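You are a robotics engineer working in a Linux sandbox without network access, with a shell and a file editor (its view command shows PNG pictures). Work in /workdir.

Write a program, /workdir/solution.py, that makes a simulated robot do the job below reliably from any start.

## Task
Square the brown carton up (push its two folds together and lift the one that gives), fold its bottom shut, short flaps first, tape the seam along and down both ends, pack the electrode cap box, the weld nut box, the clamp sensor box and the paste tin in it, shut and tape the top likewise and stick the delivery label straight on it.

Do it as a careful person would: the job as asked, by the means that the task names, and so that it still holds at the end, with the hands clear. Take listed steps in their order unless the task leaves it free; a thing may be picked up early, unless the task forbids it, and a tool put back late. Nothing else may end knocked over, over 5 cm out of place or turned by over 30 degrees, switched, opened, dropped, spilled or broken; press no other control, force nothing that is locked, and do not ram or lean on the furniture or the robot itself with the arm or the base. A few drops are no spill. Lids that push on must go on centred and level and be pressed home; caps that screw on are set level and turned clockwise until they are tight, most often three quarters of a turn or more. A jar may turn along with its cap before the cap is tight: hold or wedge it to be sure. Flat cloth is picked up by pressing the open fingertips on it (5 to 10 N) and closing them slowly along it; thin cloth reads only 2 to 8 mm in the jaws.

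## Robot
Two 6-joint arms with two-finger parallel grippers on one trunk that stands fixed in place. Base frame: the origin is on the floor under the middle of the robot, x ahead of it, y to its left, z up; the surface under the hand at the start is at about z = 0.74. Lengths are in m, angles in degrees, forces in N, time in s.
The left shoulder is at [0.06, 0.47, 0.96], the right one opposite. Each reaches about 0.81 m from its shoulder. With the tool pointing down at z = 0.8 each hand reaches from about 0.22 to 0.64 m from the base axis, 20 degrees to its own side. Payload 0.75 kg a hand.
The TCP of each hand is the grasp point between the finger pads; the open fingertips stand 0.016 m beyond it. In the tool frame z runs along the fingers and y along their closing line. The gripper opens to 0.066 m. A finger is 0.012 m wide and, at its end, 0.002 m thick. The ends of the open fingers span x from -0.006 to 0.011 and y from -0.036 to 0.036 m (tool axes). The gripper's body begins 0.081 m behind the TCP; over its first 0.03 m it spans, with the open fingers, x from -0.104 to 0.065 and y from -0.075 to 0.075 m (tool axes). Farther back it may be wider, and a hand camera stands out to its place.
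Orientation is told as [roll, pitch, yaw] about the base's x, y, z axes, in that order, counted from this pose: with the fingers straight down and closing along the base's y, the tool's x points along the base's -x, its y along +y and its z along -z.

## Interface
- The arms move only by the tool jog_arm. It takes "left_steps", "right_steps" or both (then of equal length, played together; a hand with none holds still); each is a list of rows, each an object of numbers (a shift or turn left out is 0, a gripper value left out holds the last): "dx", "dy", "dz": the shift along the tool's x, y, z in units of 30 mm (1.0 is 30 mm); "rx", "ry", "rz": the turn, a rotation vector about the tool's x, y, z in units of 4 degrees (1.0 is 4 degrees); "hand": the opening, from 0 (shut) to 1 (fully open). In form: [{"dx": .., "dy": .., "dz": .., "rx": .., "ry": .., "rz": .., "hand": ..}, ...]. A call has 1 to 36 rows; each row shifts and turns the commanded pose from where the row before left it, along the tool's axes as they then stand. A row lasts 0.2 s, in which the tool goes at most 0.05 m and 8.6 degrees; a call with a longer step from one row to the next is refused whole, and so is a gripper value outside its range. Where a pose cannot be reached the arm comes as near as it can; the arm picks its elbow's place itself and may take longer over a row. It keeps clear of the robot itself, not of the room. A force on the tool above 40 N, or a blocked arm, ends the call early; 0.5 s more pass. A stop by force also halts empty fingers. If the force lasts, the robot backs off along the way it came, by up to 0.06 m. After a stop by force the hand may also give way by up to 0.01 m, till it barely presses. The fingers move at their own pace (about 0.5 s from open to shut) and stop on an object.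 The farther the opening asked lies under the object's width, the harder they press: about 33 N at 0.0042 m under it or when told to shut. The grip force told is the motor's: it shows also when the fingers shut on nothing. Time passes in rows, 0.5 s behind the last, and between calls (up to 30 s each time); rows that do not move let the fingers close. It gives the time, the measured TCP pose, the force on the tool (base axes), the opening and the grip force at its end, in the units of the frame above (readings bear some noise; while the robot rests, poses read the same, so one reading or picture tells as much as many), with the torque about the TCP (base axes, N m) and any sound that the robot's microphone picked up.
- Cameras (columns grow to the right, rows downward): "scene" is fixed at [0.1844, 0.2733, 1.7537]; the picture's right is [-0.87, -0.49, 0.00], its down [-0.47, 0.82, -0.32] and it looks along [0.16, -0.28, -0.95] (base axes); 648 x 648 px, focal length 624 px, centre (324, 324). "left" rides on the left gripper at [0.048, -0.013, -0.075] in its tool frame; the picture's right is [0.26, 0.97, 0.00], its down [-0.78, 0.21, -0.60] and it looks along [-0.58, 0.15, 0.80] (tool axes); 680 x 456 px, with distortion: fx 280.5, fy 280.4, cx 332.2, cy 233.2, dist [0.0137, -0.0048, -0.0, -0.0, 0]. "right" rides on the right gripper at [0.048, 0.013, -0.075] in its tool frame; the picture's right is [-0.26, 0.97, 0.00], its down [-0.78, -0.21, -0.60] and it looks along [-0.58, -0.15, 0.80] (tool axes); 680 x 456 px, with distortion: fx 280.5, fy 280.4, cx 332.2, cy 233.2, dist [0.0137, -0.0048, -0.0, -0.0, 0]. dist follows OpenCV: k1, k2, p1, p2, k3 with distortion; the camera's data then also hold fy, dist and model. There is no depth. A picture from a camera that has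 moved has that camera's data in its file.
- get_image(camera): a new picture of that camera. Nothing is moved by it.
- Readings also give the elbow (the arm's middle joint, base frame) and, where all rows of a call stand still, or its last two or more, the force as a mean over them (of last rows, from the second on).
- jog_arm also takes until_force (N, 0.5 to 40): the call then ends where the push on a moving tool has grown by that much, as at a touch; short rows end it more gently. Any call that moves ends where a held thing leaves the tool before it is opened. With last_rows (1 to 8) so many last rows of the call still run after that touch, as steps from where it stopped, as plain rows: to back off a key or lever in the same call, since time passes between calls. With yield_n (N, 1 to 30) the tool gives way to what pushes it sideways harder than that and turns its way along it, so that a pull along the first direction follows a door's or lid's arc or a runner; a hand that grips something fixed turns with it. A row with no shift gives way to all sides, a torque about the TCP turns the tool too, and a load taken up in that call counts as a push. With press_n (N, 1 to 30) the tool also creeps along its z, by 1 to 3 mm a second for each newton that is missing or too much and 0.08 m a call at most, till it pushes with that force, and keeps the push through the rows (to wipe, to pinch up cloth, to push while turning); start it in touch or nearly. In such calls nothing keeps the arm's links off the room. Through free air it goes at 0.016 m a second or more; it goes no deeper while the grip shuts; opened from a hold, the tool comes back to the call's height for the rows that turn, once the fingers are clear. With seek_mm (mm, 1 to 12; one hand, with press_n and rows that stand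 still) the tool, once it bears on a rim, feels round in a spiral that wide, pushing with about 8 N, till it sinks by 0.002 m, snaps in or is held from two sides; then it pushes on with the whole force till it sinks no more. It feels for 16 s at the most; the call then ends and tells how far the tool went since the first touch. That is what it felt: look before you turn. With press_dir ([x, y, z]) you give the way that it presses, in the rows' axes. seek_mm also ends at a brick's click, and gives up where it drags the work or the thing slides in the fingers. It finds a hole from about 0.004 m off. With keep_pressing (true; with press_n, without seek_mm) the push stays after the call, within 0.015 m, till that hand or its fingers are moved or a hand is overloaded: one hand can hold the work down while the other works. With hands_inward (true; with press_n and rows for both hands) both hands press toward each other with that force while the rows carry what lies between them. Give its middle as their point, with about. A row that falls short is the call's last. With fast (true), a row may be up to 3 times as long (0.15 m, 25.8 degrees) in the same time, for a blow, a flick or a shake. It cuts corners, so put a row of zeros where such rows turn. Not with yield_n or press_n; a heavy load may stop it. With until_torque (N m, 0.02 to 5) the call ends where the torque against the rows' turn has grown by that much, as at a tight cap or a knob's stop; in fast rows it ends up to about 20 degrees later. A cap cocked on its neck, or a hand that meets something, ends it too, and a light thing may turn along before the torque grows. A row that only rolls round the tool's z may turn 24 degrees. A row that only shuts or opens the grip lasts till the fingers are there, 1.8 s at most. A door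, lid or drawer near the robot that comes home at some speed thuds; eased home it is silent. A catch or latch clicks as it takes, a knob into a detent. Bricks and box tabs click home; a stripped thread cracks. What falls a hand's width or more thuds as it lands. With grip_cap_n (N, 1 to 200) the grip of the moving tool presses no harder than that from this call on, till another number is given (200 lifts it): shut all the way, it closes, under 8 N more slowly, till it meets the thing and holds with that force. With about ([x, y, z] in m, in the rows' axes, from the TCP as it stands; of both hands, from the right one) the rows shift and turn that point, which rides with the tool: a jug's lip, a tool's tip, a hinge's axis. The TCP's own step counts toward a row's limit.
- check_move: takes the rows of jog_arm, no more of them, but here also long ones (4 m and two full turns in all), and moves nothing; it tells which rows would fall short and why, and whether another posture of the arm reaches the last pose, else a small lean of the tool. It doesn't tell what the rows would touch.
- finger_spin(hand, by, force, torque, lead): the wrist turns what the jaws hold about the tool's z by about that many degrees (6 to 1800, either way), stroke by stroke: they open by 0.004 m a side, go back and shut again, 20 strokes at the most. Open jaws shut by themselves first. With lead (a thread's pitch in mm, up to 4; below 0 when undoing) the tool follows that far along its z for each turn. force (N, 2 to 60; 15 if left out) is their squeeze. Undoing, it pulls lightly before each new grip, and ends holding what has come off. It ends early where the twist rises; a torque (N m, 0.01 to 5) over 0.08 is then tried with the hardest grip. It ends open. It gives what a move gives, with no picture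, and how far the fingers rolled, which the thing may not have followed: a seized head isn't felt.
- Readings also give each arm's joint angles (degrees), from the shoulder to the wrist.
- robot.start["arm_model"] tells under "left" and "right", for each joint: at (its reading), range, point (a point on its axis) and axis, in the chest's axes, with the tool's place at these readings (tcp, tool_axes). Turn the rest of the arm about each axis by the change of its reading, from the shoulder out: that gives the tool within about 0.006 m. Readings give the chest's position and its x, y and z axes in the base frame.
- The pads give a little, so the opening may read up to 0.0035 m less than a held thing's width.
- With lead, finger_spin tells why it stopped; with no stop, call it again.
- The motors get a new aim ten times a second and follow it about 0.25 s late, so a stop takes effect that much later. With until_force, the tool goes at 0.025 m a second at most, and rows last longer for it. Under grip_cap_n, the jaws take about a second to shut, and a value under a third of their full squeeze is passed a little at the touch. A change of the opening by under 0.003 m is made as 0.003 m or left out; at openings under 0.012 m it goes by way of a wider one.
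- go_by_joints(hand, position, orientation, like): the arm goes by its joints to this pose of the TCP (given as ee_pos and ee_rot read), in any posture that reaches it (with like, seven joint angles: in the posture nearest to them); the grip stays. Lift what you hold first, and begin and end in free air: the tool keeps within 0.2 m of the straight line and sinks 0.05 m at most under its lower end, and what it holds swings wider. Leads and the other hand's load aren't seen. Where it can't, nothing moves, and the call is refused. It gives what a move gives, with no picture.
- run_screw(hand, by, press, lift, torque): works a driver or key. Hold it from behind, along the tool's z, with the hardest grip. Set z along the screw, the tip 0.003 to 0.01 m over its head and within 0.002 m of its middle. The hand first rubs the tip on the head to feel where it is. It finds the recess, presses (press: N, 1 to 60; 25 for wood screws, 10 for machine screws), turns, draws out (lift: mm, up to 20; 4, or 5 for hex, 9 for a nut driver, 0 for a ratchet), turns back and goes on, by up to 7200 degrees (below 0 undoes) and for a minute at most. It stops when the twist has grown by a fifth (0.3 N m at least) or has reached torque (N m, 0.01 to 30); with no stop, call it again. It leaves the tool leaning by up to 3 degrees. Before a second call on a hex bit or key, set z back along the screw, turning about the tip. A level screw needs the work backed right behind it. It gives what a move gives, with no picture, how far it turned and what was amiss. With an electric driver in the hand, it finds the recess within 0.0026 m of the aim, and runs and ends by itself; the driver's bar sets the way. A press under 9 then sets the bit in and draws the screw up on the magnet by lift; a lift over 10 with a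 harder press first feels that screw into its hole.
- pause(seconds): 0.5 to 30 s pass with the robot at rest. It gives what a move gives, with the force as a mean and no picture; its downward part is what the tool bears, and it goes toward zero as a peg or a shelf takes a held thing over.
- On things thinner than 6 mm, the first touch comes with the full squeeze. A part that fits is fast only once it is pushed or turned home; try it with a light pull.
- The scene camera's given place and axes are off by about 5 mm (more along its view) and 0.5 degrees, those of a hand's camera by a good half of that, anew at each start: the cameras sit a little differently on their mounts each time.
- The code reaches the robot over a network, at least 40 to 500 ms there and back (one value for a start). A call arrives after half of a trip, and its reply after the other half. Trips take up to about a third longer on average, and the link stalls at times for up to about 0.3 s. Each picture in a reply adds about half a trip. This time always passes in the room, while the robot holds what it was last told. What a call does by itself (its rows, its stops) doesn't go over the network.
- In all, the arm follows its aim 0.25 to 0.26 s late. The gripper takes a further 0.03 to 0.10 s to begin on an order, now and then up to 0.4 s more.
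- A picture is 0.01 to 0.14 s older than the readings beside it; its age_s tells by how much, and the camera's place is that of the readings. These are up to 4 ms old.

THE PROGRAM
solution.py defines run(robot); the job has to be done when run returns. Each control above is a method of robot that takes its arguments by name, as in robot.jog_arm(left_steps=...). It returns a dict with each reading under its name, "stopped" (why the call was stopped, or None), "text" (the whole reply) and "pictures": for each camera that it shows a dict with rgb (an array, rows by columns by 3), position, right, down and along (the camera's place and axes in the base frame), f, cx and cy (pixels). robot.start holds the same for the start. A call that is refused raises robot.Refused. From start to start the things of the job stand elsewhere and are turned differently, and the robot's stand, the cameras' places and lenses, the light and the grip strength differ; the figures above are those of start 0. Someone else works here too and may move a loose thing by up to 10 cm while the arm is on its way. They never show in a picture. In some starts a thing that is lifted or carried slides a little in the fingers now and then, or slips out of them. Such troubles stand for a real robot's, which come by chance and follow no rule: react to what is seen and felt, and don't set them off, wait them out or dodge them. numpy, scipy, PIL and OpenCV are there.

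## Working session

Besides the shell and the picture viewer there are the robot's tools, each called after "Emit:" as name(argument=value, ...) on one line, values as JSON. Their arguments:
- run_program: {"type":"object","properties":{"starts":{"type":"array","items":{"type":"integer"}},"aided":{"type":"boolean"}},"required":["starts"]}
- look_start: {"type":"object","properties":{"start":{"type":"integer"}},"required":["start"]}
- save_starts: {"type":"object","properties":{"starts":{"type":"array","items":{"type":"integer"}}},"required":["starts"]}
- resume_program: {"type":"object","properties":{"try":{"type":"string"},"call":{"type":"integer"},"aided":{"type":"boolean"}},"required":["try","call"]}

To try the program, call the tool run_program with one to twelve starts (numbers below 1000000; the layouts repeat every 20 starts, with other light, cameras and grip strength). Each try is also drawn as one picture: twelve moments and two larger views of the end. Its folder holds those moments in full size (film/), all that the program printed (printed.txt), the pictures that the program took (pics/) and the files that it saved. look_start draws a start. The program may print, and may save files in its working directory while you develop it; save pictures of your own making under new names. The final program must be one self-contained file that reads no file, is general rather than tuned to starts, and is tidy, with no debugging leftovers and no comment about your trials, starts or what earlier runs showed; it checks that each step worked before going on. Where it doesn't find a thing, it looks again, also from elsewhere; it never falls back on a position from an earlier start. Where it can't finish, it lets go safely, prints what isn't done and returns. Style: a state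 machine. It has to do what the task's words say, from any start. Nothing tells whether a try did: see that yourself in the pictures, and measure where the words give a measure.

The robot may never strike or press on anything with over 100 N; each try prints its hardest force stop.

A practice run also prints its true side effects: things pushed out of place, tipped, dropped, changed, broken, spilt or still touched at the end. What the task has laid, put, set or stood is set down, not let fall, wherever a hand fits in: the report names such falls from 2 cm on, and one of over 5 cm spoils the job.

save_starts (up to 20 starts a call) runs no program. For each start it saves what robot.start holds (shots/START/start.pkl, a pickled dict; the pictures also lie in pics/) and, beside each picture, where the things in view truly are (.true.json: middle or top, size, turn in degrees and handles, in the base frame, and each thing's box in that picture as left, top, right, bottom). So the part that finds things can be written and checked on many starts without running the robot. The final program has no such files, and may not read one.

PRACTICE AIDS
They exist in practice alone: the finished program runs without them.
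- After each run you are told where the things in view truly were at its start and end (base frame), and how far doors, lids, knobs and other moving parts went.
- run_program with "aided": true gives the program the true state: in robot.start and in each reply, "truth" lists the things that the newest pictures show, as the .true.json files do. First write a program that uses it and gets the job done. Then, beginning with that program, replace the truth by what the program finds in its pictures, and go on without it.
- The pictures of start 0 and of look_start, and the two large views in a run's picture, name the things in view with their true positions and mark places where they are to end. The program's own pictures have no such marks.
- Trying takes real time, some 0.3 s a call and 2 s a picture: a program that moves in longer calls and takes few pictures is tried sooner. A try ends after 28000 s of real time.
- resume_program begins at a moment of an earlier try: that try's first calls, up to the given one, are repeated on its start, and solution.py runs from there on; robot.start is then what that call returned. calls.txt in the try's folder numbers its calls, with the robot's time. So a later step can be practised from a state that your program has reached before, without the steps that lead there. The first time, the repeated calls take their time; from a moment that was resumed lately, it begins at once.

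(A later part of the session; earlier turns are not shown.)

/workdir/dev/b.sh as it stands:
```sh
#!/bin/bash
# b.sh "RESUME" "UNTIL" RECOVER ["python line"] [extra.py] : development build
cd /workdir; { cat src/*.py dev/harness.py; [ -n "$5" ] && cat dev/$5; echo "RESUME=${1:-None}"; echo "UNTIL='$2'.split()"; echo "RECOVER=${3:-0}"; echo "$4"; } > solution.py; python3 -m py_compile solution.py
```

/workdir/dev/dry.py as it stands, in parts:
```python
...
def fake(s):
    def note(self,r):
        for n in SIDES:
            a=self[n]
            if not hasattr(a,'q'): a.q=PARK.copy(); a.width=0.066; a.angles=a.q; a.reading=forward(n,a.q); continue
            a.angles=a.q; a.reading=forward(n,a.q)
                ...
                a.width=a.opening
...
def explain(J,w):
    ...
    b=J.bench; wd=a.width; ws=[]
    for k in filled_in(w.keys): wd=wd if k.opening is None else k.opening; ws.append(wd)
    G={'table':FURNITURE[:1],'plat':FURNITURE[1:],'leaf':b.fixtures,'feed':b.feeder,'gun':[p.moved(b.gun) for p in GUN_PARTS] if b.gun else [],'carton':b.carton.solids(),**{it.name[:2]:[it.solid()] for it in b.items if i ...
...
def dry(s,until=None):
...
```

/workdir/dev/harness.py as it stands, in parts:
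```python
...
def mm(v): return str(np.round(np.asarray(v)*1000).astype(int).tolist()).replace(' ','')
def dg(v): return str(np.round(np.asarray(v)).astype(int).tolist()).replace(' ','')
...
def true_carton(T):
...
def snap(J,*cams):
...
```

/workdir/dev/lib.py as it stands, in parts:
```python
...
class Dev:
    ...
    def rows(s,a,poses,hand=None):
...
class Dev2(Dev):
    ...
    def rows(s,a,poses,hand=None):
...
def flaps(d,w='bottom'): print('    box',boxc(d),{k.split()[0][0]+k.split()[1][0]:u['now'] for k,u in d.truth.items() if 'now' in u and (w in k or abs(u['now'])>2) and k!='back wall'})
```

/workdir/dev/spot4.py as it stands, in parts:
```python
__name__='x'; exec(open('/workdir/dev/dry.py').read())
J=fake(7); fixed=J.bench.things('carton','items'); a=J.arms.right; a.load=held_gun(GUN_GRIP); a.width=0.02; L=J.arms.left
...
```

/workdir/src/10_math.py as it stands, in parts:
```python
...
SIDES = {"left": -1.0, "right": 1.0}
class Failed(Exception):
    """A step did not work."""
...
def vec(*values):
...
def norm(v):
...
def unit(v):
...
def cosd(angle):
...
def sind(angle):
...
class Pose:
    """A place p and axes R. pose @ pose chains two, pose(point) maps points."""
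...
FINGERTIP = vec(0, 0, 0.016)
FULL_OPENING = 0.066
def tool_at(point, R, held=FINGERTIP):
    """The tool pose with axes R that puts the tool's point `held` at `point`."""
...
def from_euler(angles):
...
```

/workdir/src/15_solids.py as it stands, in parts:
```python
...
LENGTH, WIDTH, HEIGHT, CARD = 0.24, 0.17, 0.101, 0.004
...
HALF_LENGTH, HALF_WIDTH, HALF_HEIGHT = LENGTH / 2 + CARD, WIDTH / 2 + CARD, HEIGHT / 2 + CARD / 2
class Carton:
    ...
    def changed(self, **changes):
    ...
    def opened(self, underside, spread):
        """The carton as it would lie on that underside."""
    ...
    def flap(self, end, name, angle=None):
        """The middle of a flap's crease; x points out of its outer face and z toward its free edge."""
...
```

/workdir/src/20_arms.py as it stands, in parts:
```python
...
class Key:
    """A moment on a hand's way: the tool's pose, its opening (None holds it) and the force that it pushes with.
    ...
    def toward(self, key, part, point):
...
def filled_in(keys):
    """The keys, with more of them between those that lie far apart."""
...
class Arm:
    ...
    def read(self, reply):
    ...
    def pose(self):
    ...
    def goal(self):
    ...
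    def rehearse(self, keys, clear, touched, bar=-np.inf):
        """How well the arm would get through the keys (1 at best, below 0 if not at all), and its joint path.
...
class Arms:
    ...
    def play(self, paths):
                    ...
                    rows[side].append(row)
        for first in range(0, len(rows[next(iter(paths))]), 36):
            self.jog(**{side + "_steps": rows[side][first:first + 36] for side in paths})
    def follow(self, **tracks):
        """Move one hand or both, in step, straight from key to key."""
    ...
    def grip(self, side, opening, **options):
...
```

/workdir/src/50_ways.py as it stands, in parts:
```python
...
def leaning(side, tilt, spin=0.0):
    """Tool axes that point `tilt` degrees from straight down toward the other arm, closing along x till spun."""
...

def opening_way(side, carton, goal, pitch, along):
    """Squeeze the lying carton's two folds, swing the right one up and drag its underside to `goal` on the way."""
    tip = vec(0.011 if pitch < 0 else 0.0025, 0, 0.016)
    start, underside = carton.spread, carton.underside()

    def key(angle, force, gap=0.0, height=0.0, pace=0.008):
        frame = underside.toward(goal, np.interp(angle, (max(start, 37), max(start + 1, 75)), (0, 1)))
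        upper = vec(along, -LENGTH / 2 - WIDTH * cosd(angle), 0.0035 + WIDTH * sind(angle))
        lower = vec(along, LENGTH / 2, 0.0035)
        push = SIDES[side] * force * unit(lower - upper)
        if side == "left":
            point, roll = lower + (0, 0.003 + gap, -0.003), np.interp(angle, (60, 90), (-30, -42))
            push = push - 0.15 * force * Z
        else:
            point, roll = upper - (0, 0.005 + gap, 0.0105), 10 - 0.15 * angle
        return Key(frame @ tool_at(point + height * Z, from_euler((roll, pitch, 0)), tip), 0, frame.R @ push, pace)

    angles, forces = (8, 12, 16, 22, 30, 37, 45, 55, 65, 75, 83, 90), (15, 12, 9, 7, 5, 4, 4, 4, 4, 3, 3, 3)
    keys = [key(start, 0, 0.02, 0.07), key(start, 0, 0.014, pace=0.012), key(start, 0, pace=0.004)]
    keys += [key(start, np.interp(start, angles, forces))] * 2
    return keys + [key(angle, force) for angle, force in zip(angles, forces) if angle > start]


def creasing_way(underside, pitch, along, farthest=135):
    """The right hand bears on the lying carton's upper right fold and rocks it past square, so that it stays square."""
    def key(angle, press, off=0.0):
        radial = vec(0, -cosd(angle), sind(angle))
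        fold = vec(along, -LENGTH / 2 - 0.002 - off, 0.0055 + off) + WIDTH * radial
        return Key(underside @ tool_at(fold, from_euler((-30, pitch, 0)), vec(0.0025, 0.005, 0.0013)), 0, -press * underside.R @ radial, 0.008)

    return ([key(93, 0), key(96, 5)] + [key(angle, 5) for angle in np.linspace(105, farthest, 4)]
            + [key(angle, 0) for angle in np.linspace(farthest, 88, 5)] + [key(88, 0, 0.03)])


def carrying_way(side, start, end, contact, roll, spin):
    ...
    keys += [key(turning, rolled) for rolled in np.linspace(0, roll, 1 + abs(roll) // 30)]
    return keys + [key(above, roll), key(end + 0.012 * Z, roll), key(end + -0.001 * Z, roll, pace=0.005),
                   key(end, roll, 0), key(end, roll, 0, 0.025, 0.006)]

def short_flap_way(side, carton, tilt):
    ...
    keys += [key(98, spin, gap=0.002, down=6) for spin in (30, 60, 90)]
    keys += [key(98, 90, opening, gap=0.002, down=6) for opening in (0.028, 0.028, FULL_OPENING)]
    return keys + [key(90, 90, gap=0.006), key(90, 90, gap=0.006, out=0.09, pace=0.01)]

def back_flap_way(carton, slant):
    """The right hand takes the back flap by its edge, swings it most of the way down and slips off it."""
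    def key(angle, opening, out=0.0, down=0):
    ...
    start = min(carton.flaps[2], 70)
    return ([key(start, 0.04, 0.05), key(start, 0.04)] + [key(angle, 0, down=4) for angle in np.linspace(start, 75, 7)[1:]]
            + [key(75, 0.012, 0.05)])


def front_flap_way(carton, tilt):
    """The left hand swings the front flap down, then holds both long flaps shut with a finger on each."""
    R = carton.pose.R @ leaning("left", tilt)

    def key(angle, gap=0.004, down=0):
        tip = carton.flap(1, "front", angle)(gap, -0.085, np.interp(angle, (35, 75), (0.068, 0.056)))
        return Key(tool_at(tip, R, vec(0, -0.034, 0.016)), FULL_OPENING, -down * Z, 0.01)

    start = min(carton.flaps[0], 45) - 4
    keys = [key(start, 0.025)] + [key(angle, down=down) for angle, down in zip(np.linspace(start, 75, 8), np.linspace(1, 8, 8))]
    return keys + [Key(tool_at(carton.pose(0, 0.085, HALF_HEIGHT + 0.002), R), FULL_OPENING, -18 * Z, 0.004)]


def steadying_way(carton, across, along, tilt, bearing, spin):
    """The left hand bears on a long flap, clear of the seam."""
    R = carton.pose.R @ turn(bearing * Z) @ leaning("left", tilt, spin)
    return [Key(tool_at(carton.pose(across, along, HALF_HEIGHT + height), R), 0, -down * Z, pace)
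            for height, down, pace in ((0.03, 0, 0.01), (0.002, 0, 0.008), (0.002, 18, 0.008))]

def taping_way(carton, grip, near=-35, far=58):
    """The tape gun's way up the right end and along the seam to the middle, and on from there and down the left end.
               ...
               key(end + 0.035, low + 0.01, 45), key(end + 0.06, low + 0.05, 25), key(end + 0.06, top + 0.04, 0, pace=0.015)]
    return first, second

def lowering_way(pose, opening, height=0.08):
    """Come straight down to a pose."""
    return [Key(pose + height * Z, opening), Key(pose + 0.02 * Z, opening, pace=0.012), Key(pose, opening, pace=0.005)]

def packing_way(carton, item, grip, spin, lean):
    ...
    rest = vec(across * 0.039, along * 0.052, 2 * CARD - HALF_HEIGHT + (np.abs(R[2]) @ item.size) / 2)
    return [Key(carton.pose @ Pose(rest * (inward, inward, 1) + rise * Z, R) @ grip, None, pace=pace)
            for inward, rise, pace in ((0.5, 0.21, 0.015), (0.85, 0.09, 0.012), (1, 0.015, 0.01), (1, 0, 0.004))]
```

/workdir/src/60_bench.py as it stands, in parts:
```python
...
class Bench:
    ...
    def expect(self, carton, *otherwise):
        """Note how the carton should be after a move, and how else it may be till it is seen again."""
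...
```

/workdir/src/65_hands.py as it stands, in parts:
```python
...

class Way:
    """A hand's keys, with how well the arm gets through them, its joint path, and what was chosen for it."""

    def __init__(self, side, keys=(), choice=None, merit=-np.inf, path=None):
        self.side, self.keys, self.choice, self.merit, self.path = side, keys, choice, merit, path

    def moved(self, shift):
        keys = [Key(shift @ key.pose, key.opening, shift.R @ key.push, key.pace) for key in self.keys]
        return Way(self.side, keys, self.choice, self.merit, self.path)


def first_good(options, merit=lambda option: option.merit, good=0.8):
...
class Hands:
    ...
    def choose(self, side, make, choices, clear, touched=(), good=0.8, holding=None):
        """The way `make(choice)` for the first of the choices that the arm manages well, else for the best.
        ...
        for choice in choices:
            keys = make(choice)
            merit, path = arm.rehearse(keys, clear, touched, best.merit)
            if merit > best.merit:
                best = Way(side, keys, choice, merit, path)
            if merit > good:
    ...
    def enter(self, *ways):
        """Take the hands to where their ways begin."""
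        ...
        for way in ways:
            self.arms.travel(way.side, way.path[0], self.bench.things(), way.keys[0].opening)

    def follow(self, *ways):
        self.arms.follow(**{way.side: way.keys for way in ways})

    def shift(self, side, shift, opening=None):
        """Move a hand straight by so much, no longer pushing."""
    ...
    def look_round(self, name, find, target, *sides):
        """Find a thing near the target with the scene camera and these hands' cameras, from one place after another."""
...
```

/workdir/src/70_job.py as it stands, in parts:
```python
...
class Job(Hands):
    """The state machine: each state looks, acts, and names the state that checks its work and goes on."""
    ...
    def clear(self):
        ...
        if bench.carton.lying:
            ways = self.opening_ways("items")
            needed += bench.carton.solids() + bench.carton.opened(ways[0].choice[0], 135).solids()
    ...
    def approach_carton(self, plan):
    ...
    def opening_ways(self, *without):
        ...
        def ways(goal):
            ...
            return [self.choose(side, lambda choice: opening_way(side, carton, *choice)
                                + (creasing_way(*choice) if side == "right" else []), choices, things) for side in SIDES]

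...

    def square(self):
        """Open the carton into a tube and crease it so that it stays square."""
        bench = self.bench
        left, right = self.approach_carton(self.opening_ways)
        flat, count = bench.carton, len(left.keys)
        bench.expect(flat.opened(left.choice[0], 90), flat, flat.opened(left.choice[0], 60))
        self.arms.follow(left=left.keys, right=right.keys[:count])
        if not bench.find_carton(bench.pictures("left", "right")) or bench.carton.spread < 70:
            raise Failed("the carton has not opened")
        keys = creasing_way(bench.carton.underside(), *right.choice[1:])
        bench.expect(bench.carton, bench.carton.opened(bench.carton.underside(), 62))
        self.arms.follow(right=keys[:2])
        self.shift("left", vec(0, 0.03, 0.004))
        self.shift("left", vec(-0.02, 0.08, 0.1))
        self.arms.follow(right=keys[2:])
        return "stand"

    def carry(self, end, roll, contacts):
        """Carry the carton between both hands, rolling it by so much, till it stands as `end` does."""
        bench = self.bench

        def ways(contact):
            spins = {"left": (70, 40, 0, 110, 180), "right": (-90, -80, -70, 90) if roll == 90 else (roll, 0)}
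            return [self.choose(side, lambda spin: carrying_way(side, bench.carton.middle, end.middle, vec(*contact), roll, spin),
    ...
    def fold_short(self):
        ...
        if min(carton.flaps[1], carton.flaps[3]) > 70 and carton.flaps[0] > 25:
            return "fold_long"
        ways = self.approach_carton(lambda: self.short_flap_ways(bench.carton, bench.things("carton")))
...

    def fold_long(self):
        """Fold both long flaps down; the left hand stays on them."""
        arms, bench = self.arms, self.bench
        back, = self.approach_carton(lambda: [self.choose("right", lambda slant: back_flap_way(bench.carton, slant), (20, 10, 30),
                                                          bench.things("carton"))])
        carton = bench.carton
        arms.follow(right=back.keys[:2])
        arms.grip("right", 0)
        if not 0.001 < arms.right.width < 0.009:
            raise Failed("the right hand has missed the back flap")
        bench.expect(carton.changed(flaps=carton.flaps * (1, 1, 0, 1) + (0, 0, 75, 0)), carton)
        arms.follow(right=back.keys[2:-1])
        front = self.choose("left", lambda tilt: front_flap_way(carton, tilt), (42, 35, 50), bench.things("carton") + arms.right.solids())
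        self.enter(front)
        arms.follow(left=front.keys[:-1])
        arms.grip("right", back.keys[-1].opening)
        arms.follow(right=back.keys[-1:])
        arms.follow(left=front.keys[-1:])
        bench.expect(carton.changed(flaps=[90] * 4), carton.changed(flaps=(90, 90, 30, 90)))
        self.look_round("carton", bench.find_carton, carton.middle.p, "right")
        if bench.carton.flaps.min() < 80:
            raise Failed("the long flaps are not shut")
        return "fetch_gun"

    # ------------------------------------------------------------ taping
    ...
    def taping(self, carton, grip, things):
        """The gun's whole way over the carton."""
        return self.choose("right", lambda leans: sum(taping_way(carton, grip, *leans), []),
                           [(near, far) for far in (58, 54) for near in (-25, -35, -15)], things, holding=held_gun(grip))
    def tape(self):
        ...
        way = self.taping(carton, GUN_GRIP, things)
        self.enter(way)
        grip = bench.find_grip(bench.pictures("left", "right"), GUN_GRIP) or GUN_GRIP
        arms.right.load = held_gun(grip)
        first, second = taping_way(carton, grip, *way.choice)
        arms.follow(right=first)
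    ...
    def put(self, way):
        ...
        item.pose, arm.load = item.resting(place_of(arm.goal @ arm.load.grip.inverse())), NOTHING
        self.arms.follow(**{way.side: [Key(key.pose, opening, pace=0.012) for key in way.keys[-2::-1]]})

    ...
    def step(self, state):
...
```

```bash
cd /workdir; for r in $(grep -l "for a in (105,115,125,135,145)" runs/*/solution.py); do echo $r; sed 's/L\[[^R]*R/R/' $(dirname $r)/printed.txt | cut -c1-120; done; cat > dev/ed.py <<'E'
import re
def sub(p,*pairs):
    p='/workdir/'+p; s=open(p).read()
    for a,b in zip(pairs[::2],pairs[1::2]):
        assert s.count(a)==1,(p,a,s.count(a)); s=s.replace(a,b)
    open(p,'w').write(s)
def redef(p,name,text):
    """replace def/class `name` (top level or method) by text; empty text deletes"""
    p='/workdir/'+p; L=open(p).read().split('\n'); text=text.strip('\n'); dep=lambda l:len(l)-len(l.lstrip())
    idx=[i for i,l in enumerate(L) if re.match(r'\s*(def|class) %s\b'%name,l) and (not text or dep(l)==dep(text))]
    assert len(idx)==1,(name,idx); i=idx[0]; j=i+1
    while j<len(L) and (not L[j].strip() or dep(L[j])>dep(L[i])): j+=1
    if text:
        while not L[j-1].strip(): j-=1
        L[i:j]=text.split('\n')
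    else: del L[i:j]
    open(p,'w').write('\n'.join(L))
E
grep -n "self.force" src/20_arms.py
```

```text
runs/022_start7/solution.py
start t27 R[328,-286,918] F[-5,-8,2] C[0.341,-0.157,0.742] -92.0 0  Lw:89
shift t30 R[328,-339,916] F[8,4,4] C[0.338,-0.215,0.744] -91.0 1  Lw:92
[0.     0.005  0.0013] [ 0.325 -0.332  0.913] -0.33499999999999996
lean t32 R[327,-337,920] F[-8,-9,0] C[0.338,-0.216,0.744] -91.0 1  Lw:93
press t33 R[330,-332,919] F[-10,-11,11] C[0.342,-0.216,0.744] -92.0 1  Lw:94
left off t35 R[330,-326,919] F[-6,-5,9] C[0.342,-0.216,0.742] -92.0 0  Lw:95
left away t38 R[330,-326,919] F[-3,-4,6] C[0.342,-0.216,0.742] -92.0 0  Lw:95
105 t40 R[331,-298,914] F[-4,-6,6] C[0.342,-0.216,0.742] -92.0 0  Lw:105
115 t41 R[330,-271,901] F[-5,-7,3] C[0.342,-0.216,0.742] -91.0 0  Lw:115
125 t43 R[330,-246,886] F[-6,-9,1] C[0.342,-0.215,0.742] -91.0 0  Lw:126
135 t45 R[330,-225,867] F[-8,-10,3] C[0.342,-0.215,0.742] -91.0 0  Lw:135
STOPPED stopped in row 4 (right hand): the force on the tool passed its limit at 40 N (the readings are from after the s
145 t46 R[340,-212,869] F[2,2,3] C[0.352,-0.199,0.742] -91.0 0  Lw:134
135 t49 R[328,-221,863] F[8,11,-3] CNone None None  Lw:134
120 t51 R[326,-253,890] F[8,10,-3] CNone None None  Lw:120
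105 t53 R[325,-294,908] F[7,10,-2] CNone None None  Lw:104
90 t55 R[325,-338,915] F[9,8,-2] CNone None None  Lw:89
free t57 R[326,-367,944] F[8,7,-2] CNone None None  Lw:88
free t58 R[325,-468,975] F[9,4,1] C[0.352,-0.199,0.742] -91.0 0  Lw:88
141:        self.width, self.force = float(reply[self.side + "_width"]), vec(*reply[self.side + "_wrist_force"])
```

```bash
cd /workdir; python3 - <<'E'
exec(open('/workdir/dev/ed.py').read())
redef('src/65_hands.py','Way','''
class Way:
    """A hand's keys in stages, with what was chosen for them, how well the arm gets through them, and its joint path."""

    def __init__(self, side, stages=(), choice=None, merit=-np.inf, path=None):
        self.side, self.stages, self.choice, self.merit, self.path = side, list(stages), choice, merit, path

    def moved(self, shift):
        stages = [[Key(shift @ key.pose, key.opening, shift.R @ key.push, key.pace) for key in stage] for stage in self.stages]
        return Way(self.side, stages, self.choice, self.merit, self.path)
''')
sub('src/65_hands.py','''            keys = make(choice)
            merit, path = arm.rehearse(keys, clear, touched, best.merit)
            if merit > best.merit:
                best = Way(side, keys, choice, merit, path)''','''            stages = make(choice)
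            merit, path = arm.rehearse(sum(stages, []), clear, touched, best.merit)
            if merit > best.merit:
                best = Way(side, stages, choice, merit, path)''',
'way.keys[0].opening','way.stages[0][0].opening',
'''        self.arms.follow(**{way.side: way.keys for way in ways})''','''        """Go through the next stage of each way, in step."""
        self.arms.follow(**{way.side: way.stages.pop(0) for way in ways})''')
redef('src/50_ways.py','opening_way','''
def opening_way(side, carton, goal, pitch, along):
    """Squeeze the lying carton's two folds; lift the right one a little; swing it up, dragging the underside to `goal`."""
    tip = vec(0.011 if pitch < 0 else 0.0025, 0, 0.016)
    start, underside = carton.spread, carton.underside()

    def key(angle, force, gap=0.0, height=0.0, down=0, pace=0.008):
        frame = underside.toward(goal, np.interp(angle, (max(start, 37), max(start + 1, 75)), (0, 1)))
        upper = vec(along, -LENGTH / 2 - WIDTH * cosd(angle), CARD + WIDTH * sind(angle))
        lower = vec(along, LENGTH / 2, CARD)
        if side == "left":
            point, force = lower + (0, 0.002 + gap, -0.003), min(force, 14)
            R = from_euler((np.interp(angle, (60, 90), (-30, -42)), pitch, -10 * (pitch < 0)))
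        else:
            point, R, down = upper - (0, 0.005 + gap, 0.011), from_euler((10 - 0.15 * angle, pitch, 0)), 0
        return Key(frame @ tool_at(point + height * Z, R, tip), 0, frame.R @ (SIDES[side] * force * unit(lower - upper) - down * Z), pace)

    angles, forces = (4, 8, 12, 16, 22, 30, 37, 45, 55, 65, 75, 83, 90), (18, 22, 18, 14, 11, 8, 6, 5, 4, 4, 3, 3, 3)
    squeeze = [key(start, 0, 0.02, 0.07), key(start, 0, 0.014, 0.01, pace=0.012), key(start, 0, 0.012, down=5, pace=0.004),
               key(start, 0, down=5, pace=0.004), key(start, min(np.interp(start, angles, forces), 14), down=4)]
    swing = [(angle, key(angle, force, down=3)) for angle, force in zip(angles, forces) if angle > start]
    return [squeeze + [key for angle, key in swing if angle < 5], [key for angle, key in swing if 5 < angle < 35],
            [key for angle, key in swing if angle > 35]]
''')
redef('src/50_ways.py','creasing_way','''
def creasing_way(underside, pitch, along, farthest=135):
    """The right hand bears on the lying carton's upper right fold; it rocks that past square, so that it stays square."""
    def key(angle, press, off=0.0):
        radial = vec(0, -cosd(angle), sind(angle))
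        fold = vec(along, -LENGTH / 2 - 0.002 - off, 0.0055 + off) + WIDTH * radial
        return Key(underside @ tool_at(fold, from_euler((-30, pitch, 0)), vec(0.0025, 0.005, 0.0013)), 0, -press * underside.R @ radial, 0.008)

    return [[key(93, 0), key(96, 5)], [key(angle, 5) for angle in np.linspace(105, farthest, 4)]
            + [key(angle, 0) for angle in np.linspace(farthest, 88, 5)] + [key(88, 0, 0.03)]]
''')
sub('src/50_ways.py',
'''    return keys + [key(above, roll), key(end + 0.012 * Z, roll), key(end + -0.001 * Z, roll, pace=0.005),
                   key(end, roll, 0), key(end, roll, 0, 0.025, 0.006)]''','''    return [keys + [key(above, roll), key(end + 0.012 * Z, roll), key(end + -0.001 * Z, roll, pace=0.005),
                    key(end, roll, 0), key(end, roll, 0, 0.025, 0.006)]]''',
'''    return keys + [key(90, 90, gap=0.006), key(90, 90, gap=0.006, out=0.09, pace=0.01)]''','''    return [keys + [key(90, 90, gap=0.006), key(90, 90, gap=0.006, out=0.09, pace=0.01)]]''',
'for opening in (0.028, 0.028, FULL_OPENING)','for opening in (0.022, 0.022, FULL_OPENING)',
'''    return ([key(start, 0.04, 0.05), key(start, 0.04)] + [key(angle, 0, down=4) for angle in np.linspace(start, 75, 7)[1:]]
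            + [key(75, 0.012, 0.05)])''','''    return [[key(start, 0.04, 0.05), key(start, 0.04)], [key(angle, 0, down=4) for angle in np.linspace(start, 75, 7)[1:]],
            [key(75, 0.012), key(75, 0.012), key(75, 0.012, 0.05)]]''',
'''"""The right hand takes the back flap by its edge, swings it most of the way down and slips off it."""''','''"""The right hand comes round the back flap's edge; swings it most of the way down; slips off it."""''',
'''    return [Key(tool_at(carton.pose(across, along, HALF_HEIGHT + height), R), 0, -down * Z, pace)
            for height, down, pace in ((0.03, 0, 0.01), (0.002, 0, 0.008), (0.002, 18, 0.008))]''','''    return [[Key(tool_at(carton.pose(across, along, HALF_HEIGHT + height), R), 0, -down * Z, pace)
             for height, down, pace in ((0.03, 0, 0.01), (0.002, 0, 0.008), (0.002, 18, 0.008))]]''',
'    return first, second','    return [first, second]',
'''    return [Key(pose + height * Z, opening), Key(pose + 0.02 * Z, opening, pace=0.012), Key(pose, opening, pace=0.005)]''','''    return [[Key(pose + height * Z, opening), Key(pose + 0.02 * Z, opening, pace=0.012), Key(pose, opening, pace=0.005)]]''',
'''    return [Key(carton.pose @ Pose(rest * (inward, inward, 1) + rise * Z, R) @ grip, None, pace=pace)
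            for inward, rise, pace in ((0.5, 0.21, 0.015), (0.85, 0.09, 0.012), (1, 0.015, 0.01), (1, 0, 0.004))]''','''    return [[Key(carton.pose @ Pose(rest * (inward, inward, 1) + rise * Z, R) @ grip, None, pace=pace)
             for inward, rise, pace in ((0.5, 0.21, 0.015), (0.85, 0.09, 0.012), (1, 0.015, 0.01), (1, 0, 0.004))]]''')
redef('src/50_ways.py','front_flap_way','''
def front_flap_way(carton, tilt):
    """The left hand swings the front flap down; opens its other finger over the back flap; holds both flaps shut."""
    R = carton.pose.R @ leaning("left", tilt)

    def key(angle, opening, gap=0.004, down=0):
        tip = carton.flap(1, "front", angle)(gap, -0.085, np.interp(angle, (35, 75), (0.068, 0.056)))
        return Key(tool_at(tip, R, vec(0, -opening / 2 - 0.001, 0.016)), opening, -down * Z, 0.01)

    start = min(carton.flaps[0], 45) - 4
    return [[key(start, 0, 0.025)] + [key(angle, 0, down=down) for angle, down in zip(np.linspace(start, 80, 8), np.linspace(2, 9, 8))],
            [key(55, 0), key(55, FULL_OPENING), key(65, FULL_OPENING, down=5), key(75, FULL_OPENING, down=8)],
            [Key(tool_at(carton.pose(0, 0.085, HALF_HEIGHT + 0.002), R), FULL_OPENING, -18 * Z, 0.004)]]
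''')
redef('src/70_job.py','square','''
    def square(self):
        """Open the carton into a tube and crease it so that it stays square."""
        arms, bench = self.arms, self.bench
        left, right = self.approach_carton(self.opening_ways)
        flat, back_down = bench.carton, {way.side: way.stages[0][:-5:-1] for way in (left, right)}
        bench.expect(flat.opened(left.choice[0], 90), flat, flat.opened(left.choice[0], 60))
        self.follow(left, right)
        while flat.spread < 5 and norm(arms.right.push) < 29 and max(norm(arms.left.force), norm(arms.right.force)) < 33:
            arms.follow(right=[Key(arms.right.goal, 0, arms.right.push + 3 * unit(arms.right.push))])
        self.follow(left, right)
        if norm(arms.left.pose(FINGERTIP) - arms.right.pose(FINGERTIP)) > norm(arms.left.goal(FINGERTIP) - arms.right.goal(FINGERTIP)) + 0.008:
            arms.follow(**back_down)
            bench.expect(flat)
            raise Failed("the fold does not give")
        self.follow(left, right)
        bench.expect(bench.carton, bench.carton.opened(bench.carton.underside(), 62))
        self.follow(right)
        self.shift("left", vec(0, 0.03, 0.004))
        self.shift("left", vec(-0.02, 0.08, 0.1))
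        self.follow(right)
        return "stand"
''')
redef('src/70_job.py','fold_long','''
    def fold_long(self):
        """Fold both long flaps down; the left hand stays on them."""
        arms, bench = self.arms, self.bench

        def ways():
            things = bench.things("carton")
            return [self.choose("left", lambda tilt: front_flap_way(bench.carton, tilt), (42, 35, 50), things),
                    self.choose("right", lambda slant: back_flap_way(bench.carton, slant), (20, 10, 30), things)]

        front, back = self.approach_carton(ways)
        carton = bench.carton
        bench.expect(carton.changed(flaps=[90] * 4), carton.changed(flaps=(60, 90, 0, 90)), carton.changed(flaps=(60, 90, 55, 90)))
        self.follow(back)
        arms.grip("right", 0)
        if not 0.001 < arms.right.width < 0.009:
            raise Failed("the right hand has missed the back flap")
        for way in (front, back, front, back, front):
            self.follow(way)
        self.look_round("carton", bench.find_carton, carton.middle.p, "right")
        if bench.carton.flaps.min() < 80:
            raise Failed("the long flaps are not shut")
        return "fetch_gun"
''')
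sub('src/70_job.py','lambda leans: sum(taping_way(carton, grip, *leans), []),','lambda leans: taping_way(carton, grip, *leans),',
'''        self.enter(way)
        self.follow(way)
        self.arms.grip(way.side, opening)
''','''        back = [Key(key.pose, opening, pace=0.012) for key in way.stages[0][-2::-1]]
        self.enter(way)
        self.follow(way)
        self.arms.grip(way.side, opening)
''','''[Key(key.pose, opening, pace=0.012) for key in way.keys[-2::-1]]})''','back})')
sub('dev/dry.py','filled_in(w.keys)','filled_in(sum(w.stages,[]))','a.width=0.066; a.angles=a.q;','a.width=0.066; a.force=0*Z; a.angles=a.q;')
sub('src/20_arms.py',"for first in range(0, len(rows[next(iter(paths))]), 36):","for first in range(0, max(map(len, rows.values())), 36):")
E
cat > dev/x2.py <<'E'
_cw=creasing_way
def creasing_way(U,pitch,along):
    global KEY
    def key(angle, press, off=0.0):
        radial = vec(0, -cosd(angle), sind(angle))
        fold = vec(along, -LENGTH / 2 - 0.002 - off, 0.0055 + off) + WIDTH * radial
        return Key(U @ tool_at(fold, from_euler((-30, pitch, 0)), vec(0.0025, 0.005, 0.0013)), 0, -press * U.R @ radial, 0.008)
    KEYS[round(U.p[1],4),pitch,along]=key
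    return [[key(93,0),key(96,5)],[key(97,5)]]
KEYS={}
def stand(self):
    arms,P=self.arms,self.robot; key=list(KEYS.values())[-1]
    def sp():
        snap(self); T=P.truth; return '%.1f/%.1f'%(T['brown carton left wall']['now'],180-T['brown carton back wall']['now'])
    at=97
    for A,hold in ((110,0),(110,10),(110,0),(133,0),(133,0),(133,10),(133,0)):
        arms.follow(right=[key(a,5) for a in np.linspace(at,A,7)[1:]]); o=[sp()]
        if hold: P.pause(seconds=hold)
        arms.follow(right=[key(a,0) for a in np.linspace(A,60,8)]); at=60; o.append(sp())
        print('#%d t%d'%(P.n,P.t),A,hold,o,true_carton(P.truth))
Job.stand=stand
E
dev/two.sh dry.py 7 3 | cut -c1-250; dev/b.sh "('061_start7',54)" "" 0 "" x2.py
```

```text
7 (0.375, -0.175, 12) 7s rows2484 clear: >el clear: >cl pack: >we r0.2carton@8/9 pack: >pa r0.2carton@7/9 pack: >el r0.3carton@7/9 pack: >cl r0.2carton@7/9
3 (0.375, -0.175, 12) 7s rows2556 clear: >el clear: >we pack: >el r0.3carton@7/9 pack: >we r0.2carton@8/9 pack: >pa r0.2carton@7/9 pack: >cl r0.2carton@7/9
```

Emit:
resume_program(try="061_start7", call=54, aided=true)

```text
start 7: the program ran to its end; ended at 164 s after 9 calls; force stops 1, the hardest at 40 N; side effects: none; picture: runs/069_start7/film.png
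truly, at the start (base frame, m): brown carton middle [0.335, -0.165, 0.742], turned -90.0 degrees; electrode cap box middle [0.25, 0.025, 0.754], turned -2.0 degrees; brown carton inside top [0.29, -0.165, 0.828], turned -90.0 degrees; weld nut box middle [0.396, 0.162, 0.759], turned -178.0 degrees; clamp sensor box middle [0.402, 0.024, 0.757], turned 55.0 degrees; paste tin middle [0.276, 0.214, 0.758], turned 58.0 degrees; delivery label middle [0.5, 0.075, 0.815], turned -90.0 degrees; brown carton back top flap middle [0.429, -0.335, 0.752], turned to 0.0 degrees (shut 90.0, open 0.0); brown carton back wall middle [0.335, -0.335, 0.752], turned to 178.0 degrees (shut 90.0, open 0.0); leaflet middle [0.669, -0.27, 0.873], turned -90.0 degrees; brown carton front top flap middle [0.429, -0.165, 0.742], turned to 0.0 degrees (shut 90.0, open 0.0); brown carton left top flap middle [0.425, -0.13, 0.749], turned to 0.0 degrees (shut 90.0, open 0.0); brown carton left wall middle [0.335, -0.13, 0.749], turned to 2.0 degrees (shut 90.0, open 0.0); brown carton back bottom flap middle [0.241, -0.335, 0.752], turned to 0.0 degrees (shut 90.0, open 0.0); red tape gun middle [0.374, -0.566, 0.769], turned 10.0 degrees; brown carton front bottom flap middle [0.241, -0.165, 0.742], turned to 0.0 degrees (shut 90.0, open 0.0)
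truly, at the end (base frame, m): brown carton middle [0.335, -0.165, 0.742], turned -90.0 degrees; electrode cap box middle [0.407, 0.243, 0.754], turned 0.0 degrees; brown carton inside top [0.29, -0.165, 0.828], turned -90.0 degrees; weld nut box middle [0.396, 0.162, 0.759], turned -178.0 degrees; clamp sensor box middle [0.285, 0.321, 0.757], turned 0.0 degrees; paste tin middle [0.276, 0.214, 0.758], turned 58.0 degrees; delivery label middle [0.5, 0.075, 0.815], turned -90.0 degrees; brown carton right wall middle [0.335, -0.37, 0.745], turned to 2.0 degrees (shut 90.0, open 0.0); brown carton left wall middle [0.335, -0.13, 0.749], turned to 2.0 degrees (shut 90.0, open 0.0); red tape gun middle [0.374, -0.566, 0.769], turned 10.0 degrees; brown carton left bottom flap middle [0.245, -0.13, 0.749], turned to 0.0 degrees (shut 90.0, open 0.0); brown carton right bottom flap middle [0.245, -0.37, 0.745], turned to -0.0 degrees (shut 90.0, open 0.0); brown carton back wall middle [0.335, -0.335, 0.752], turned to 178.0 degrees (shut 90.0, open 0.0); brown carton front bottom flap middle [0.241, -0.165, 0.742], turned to 0.0 degrees (shut 90.0, open 0.0); brown carton left top flap middle [0.425, -0.13, 0.749], turned to 0.0 degrees (shut 90.0, open 0.0); brown carton back bottom flap middle [0.241, -0.335, 0.752], turned to 0.0 degrees (shut 90.0, open 0.0)
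truly, parts that move: brown carton back top flap turns from 90 (shut) to 0 (open) degrees: 0 at the start, 0 to 0 on the way, 0 at the end; brown carton back wall turns from 90 (shut) to 0 (open) degrees: 178 at the start, 178 to 178 on the way, 178 at the end; brown carton front top flap turns from 90 (shut) to 0 (open) degrees: 0 at the start, 0 to 0 on the way, 0 at the end; brown carton left top flap turns from 90 (shut) to 0 (open) degrees: 0 at the start, 0 to 0 on the way, 0 at the end; brown carton left wall turns from 90 (shut) to 0 (open) degrees: 2 at the start, 2 to 2 on the way, 2 at the end; brown carton back bottom flap turns from 90 (shut) to 0 (open) degrees: 0 at the start, 0 to 0 on the way, 0 at the end; brown carton front bottom flap turns from 90 (shut) to 0 (open) degrees: 0 at the start, 0 to 0 on the way, 0 at the end; brown carton left bottom flap turns from 90 (shut) to 0 (open) degrees: 0 at the start, 0 to 0 on the way, 0 at the end
```

```bash
cd /workdir; cat runs/069_start7/log.txt | cut -c1-150
```

```text
#54 t0 cpu0 pic0 == square
   #54 enter l 1.0 (P[340,-198,740][180,0,-180],0,-0.03) r 1.0 (P[340,-198,740][180,0,-180],0,-0.01)
   #59 t157 flat_carton ok (329,-252,-0.2) sp2 [0,0,0,0] | (335,-250,0.0) z747 sp2.0
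   STOP #60 t162 stopped in row 14 (left hand): the force on the tool passed its limit at 40 N (the readings are from after the stop); the commanded p
   FAILED #60 stopped in row 14 (left hand): the force on the tool passed its limit at 40 N (the readings are from after the stop); the commanded pose
(335,-250,0.0) z747 sp2.0
end #63 t162 cpu0
```

```bash
cd /workdir; grep STOP runs/069_start7/log.txt | cut -c150-; cat > dev/x3.py <<'E'
def exp(self):
    arms,b,P=self.arms,self.bench,self.robot
    left,right=self.approach_carton(self.opening_ways); K=left.stages[0]
    def rd(t): l=arms.left; print(t,mm(l.pose(FINGERTIP)),'e',mm(l.pose.p-l.goal.p),'F',dg(l.force),dg(l.q))
    def go(k,t):
        try: arms.follow(left=[k])
        except Failed: pass
        rd(t)
    for down,dz in ((0,0),(3,0),(5,0),(8,0)):
        go(K[1],'up')
        go(Key(K[2].pose,0,-down*Z,0.004),'down%d'%down)
        for i in (1,2,3): go(Key(K[2].pose.toward(K[3].pose,i/3),0,-down*Z,0.004),' slide')
    go(K[1],'up')
    try: arms.follow(left=K[2:4])
    except Failed: pass
    rd('whole')
Job.exp=exp
E
dev/b.sh "('061_start7',54,'exp')" "" 0 "" x3.py
```

```text
pose is now the measured one F [4,-4,4] [-1,1,-2]
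```

Emit:
resume_program(try="061_start7", call=54, aided=true)

```text
start 7: the program ran to its end; ended at 187 s after 27 calls; force stops 1, the hardest at 40 N; side effects: none; picture: runs/070_start7/film.png
truly, at the start (base frame, m): brown carton middle [0.335, -0.165, 0.742], turned -90.0 degrees; electrode cap box middle [0.25, 0.025, 0.754], turned -2.0 degrees; brown carton inside top [0.29, -0.165, 0.828], turned -90.0 degrees; weld nut box middle [0.396, 0.162, 0.759], turned -178.0 degrees; clamp sensor box middle [0.402, 0.024, 0.757], turned 55.0 degrees; paste tin middle [0.276, 0.214, 0.758], turned 58.0 degrees; delivery label middle [0.5, 0.075, 0.815], turned -90.0 degrees; brown carton back top flap middle [0.429, -0.335, 0.752], turned to 0.0 degrees (shut 90.0, open 0.0); brown carton back wall middle [0.335, -0.335, 0.752], turned to 178.0 degrees (shut 90.0, open 0.0); leaflet middle [0.669, -0.27, 0.873], turned -90.0 degrees; brown carton front top flap middle [0.429, -0.165, 0.742], turned to 0.0 degrees (shut 90.0, open 0.0); brown carton left top flap middle [0.425, -0.13, 0.749], turned to 0.0 degrees (shut 90.0, open 0.0); brown carton left wall middle [0.335, -0.13, 0.749], turned to 2.0 degrees (shut 90.0, open 0.0); brown carton back bottom flap middle [0.241, -0.335, 0.752], turned to 0.0 degrees (shut 90.0, open 0.0); red tape gun middle [0.374, -0.566, 0.769], turned 10.0 degrees; brown carton front bottom flap middle [0.241, -0.165, 0.742], turned to 0.0 degrees (shut 90.0, open 0.0)
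truly, at the end (base frame, m): brown carton middle [0.335, -0.165, 0.742], turned -90.0 degrees; electrode cap box middle [0.407, 0.243, 0.754], turned 0.0 degrees; brown carton inside top [0.29, -0.165, 0.828], turned -90.0 degrees; weld nut box middle [0.396, 0.162, 0.759], turned -178.0 degrees; clamp sensor box middle [0.285, 0.321, 0.757], turned 0.0 degrees; paste tin middle [0.276, 0.214, 0.758], turned 58.0 degrees; delivery label middle [0.5, 0.075, 0.815], turned -90.0 degrees; brown carton left wall middle [0.335, -0.13, 0.749], turned to 2.0 degrees (shut 90.0, open 0.0); brown carton left bottom flap middle [0.245, -0.13, 0.749], turned to 0.0 degrees (shut 90.0, open 0.0); red tape gun middle [0.374, -0.566, 0.769], turned 10.0 degrees; brown carton right wall middle [0.335, -0.37, 0.745], turned to 2.0 degrees (shut 90.0, open 0.0); brown carton front bottom flap middle [0.241, -0.165, 0.742], turned to 0.0 degrees (shut 90.0, open 0.0); brown carton left top flap middle [0.425, -0.13, 0.749], turned to 0.0 degrees (shut 90.0, open 0.0); brown carton right bottom flap middle [0.245, -0.37, 0.745], turned to -0.0 degrees (shut 90.0, open 0.0); brown carton back wall middle [0.335, -0.335, 0.752], turned to 178.0 degrees (shut 90.0, open 0.0); brown carton front top flap middle [0.429, -0.165, 0.742], turned to 0.0 degrees (shut 90.0, open 0.0)
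truly, parts that move: brown carton back top flap turns from 90 (shut) to 0 (open) degrees: 0 at the start, 0 to 0 on the way, 0 at the end; brown carton back wall turns from 90 (shut) to 0 (open) degrees: 178 at the start, 178 to 178 on the way, 178 at the end; brown carton front top flap turns from 90 (shut) to 0 (open) degrees: 0 at the start, 0 to 0 on the way, 0 at the end; brown carton left top flap turns from 90 (shut) to 0 (open) degrees: 0 at the start, 0 to 0 on the way, 0 at the end; brown carton left wall turns from 90 (shut) to 0 (open) degrees: 2 at the start, 2 to 2 on the way, 2 at the end; brown carton back bottom flap turns from 90 (shut) to 0 (open) degrees: 0 at the start, 0 to 0 on the way, 0 at the end; brown carton front bottom flap turns from 90 (shut) to 0 (open) degrees: 0 at the start, 0 to 0 on the way, 0 at the end; brown carton left bottom flap turns from 90 (shut) to 0 (open) degrees: 0 at the start, 0 to 0 on the way, 0 at the end
```

```bash
cd /workdir; cat runs/070_start7/log.txt | cut -c1-110
```

```text
#54 t0 cpu0 pic0 == exp
   #54 enter l 1.0 (P[340,-198,740][180,0,-180],0,-0.03) r 1.0 (P[340,-198,740][180,0,-180],0,-0.01)
   #59 t157 flat_carton ok (328,-252,-0.1) sp2 [0,0,0,0] | (335,-250,0.0) z747 sp2.0
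up [302,-31,751] e [1,0,0] F [-5,9,6] [59,42,92,38,25,27]
down0 [302,-33,741] e [1,0,0] F [-5,8,6] [59,43,91,39,24,26]
 slide [302,-37,742] e [1,0,1] F [-7,10,4] [59,44,90,38,25,27]
 slide [301,-41,742] e [0,0,1] F [-6,10,4] [59,44,89,37,25,28]
 slide [302,-45,742] e [1,1,1] F [-6,11,3] [59,45,88,36,25,29]
up [301,-30,750] e [0,1,-1] F [8,-12,-8] [59,42,92,38,25,27]
down3 [301,-30,739] e [0,3,-2] F [-7,12,9] [59,43,91,39,24,26]
 slide [303,-33,740] e [1,4,-1] F [-6,11,5] [59,44,90,38,25,27]
 slide [303,-36,739] e [2,5,-2] F [-8,17,13] [59,44,89,37,25,28]
 slide [304,-39,739] e [3,6,-2] F [-7,17,12] [59,45,88,36,25,29]
up [301,-31,750] e [0,0,-1] F [8,-12,-9] [59,42,92,38,25,27]
down5 [300,-29,739] e [-1,4,-2] F [-11,19,16] [59,43,91,39,24,26]
 slide [300,-31,739] e [-1,6,-2] F [-9,20,16] [59,44,90,38,25,27]
 slide [302,-34,739] e [1,7,-2] F [-9,20,15] [59,44,89,37,25,28]
 slide [303,-38,739] e [2,7,-2] F [-10,20,15] [59,45,88,36,25,29]
up [301,-32,750] e [0,-1,-1] F [7,-10,-8] [59,42,92,38,25,27]
down8 [299,-28,739] e [-2,5,-2] F [-8,17,18] [59,43,91,39,24,26]
 slide [300,-29,739] e [0,8,-2] F [-12,26,24] [59,44,90,38,25,27]
   STOP #78 t182 stopped in row 1 (left hand): the force on the tool passed its limit at 40 N (the readings ar
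 slide [302,-31,739] e [0,0,0] F [3,-6,0] [58,44,90,37,26,28]
 slide [298,-42,740] e [-3,3,-1] F [-5,9,3] [59,45,88,36,25,29]
up [303,-35,762] e [2,-4,11] F [7,-12,-7] [59,42,92,38,25,27]
whole [300,-44,745] e [-1,2,4] F [-6,10,4] [59,45,88,36,25,29]
end #81 t187 cpu0
```

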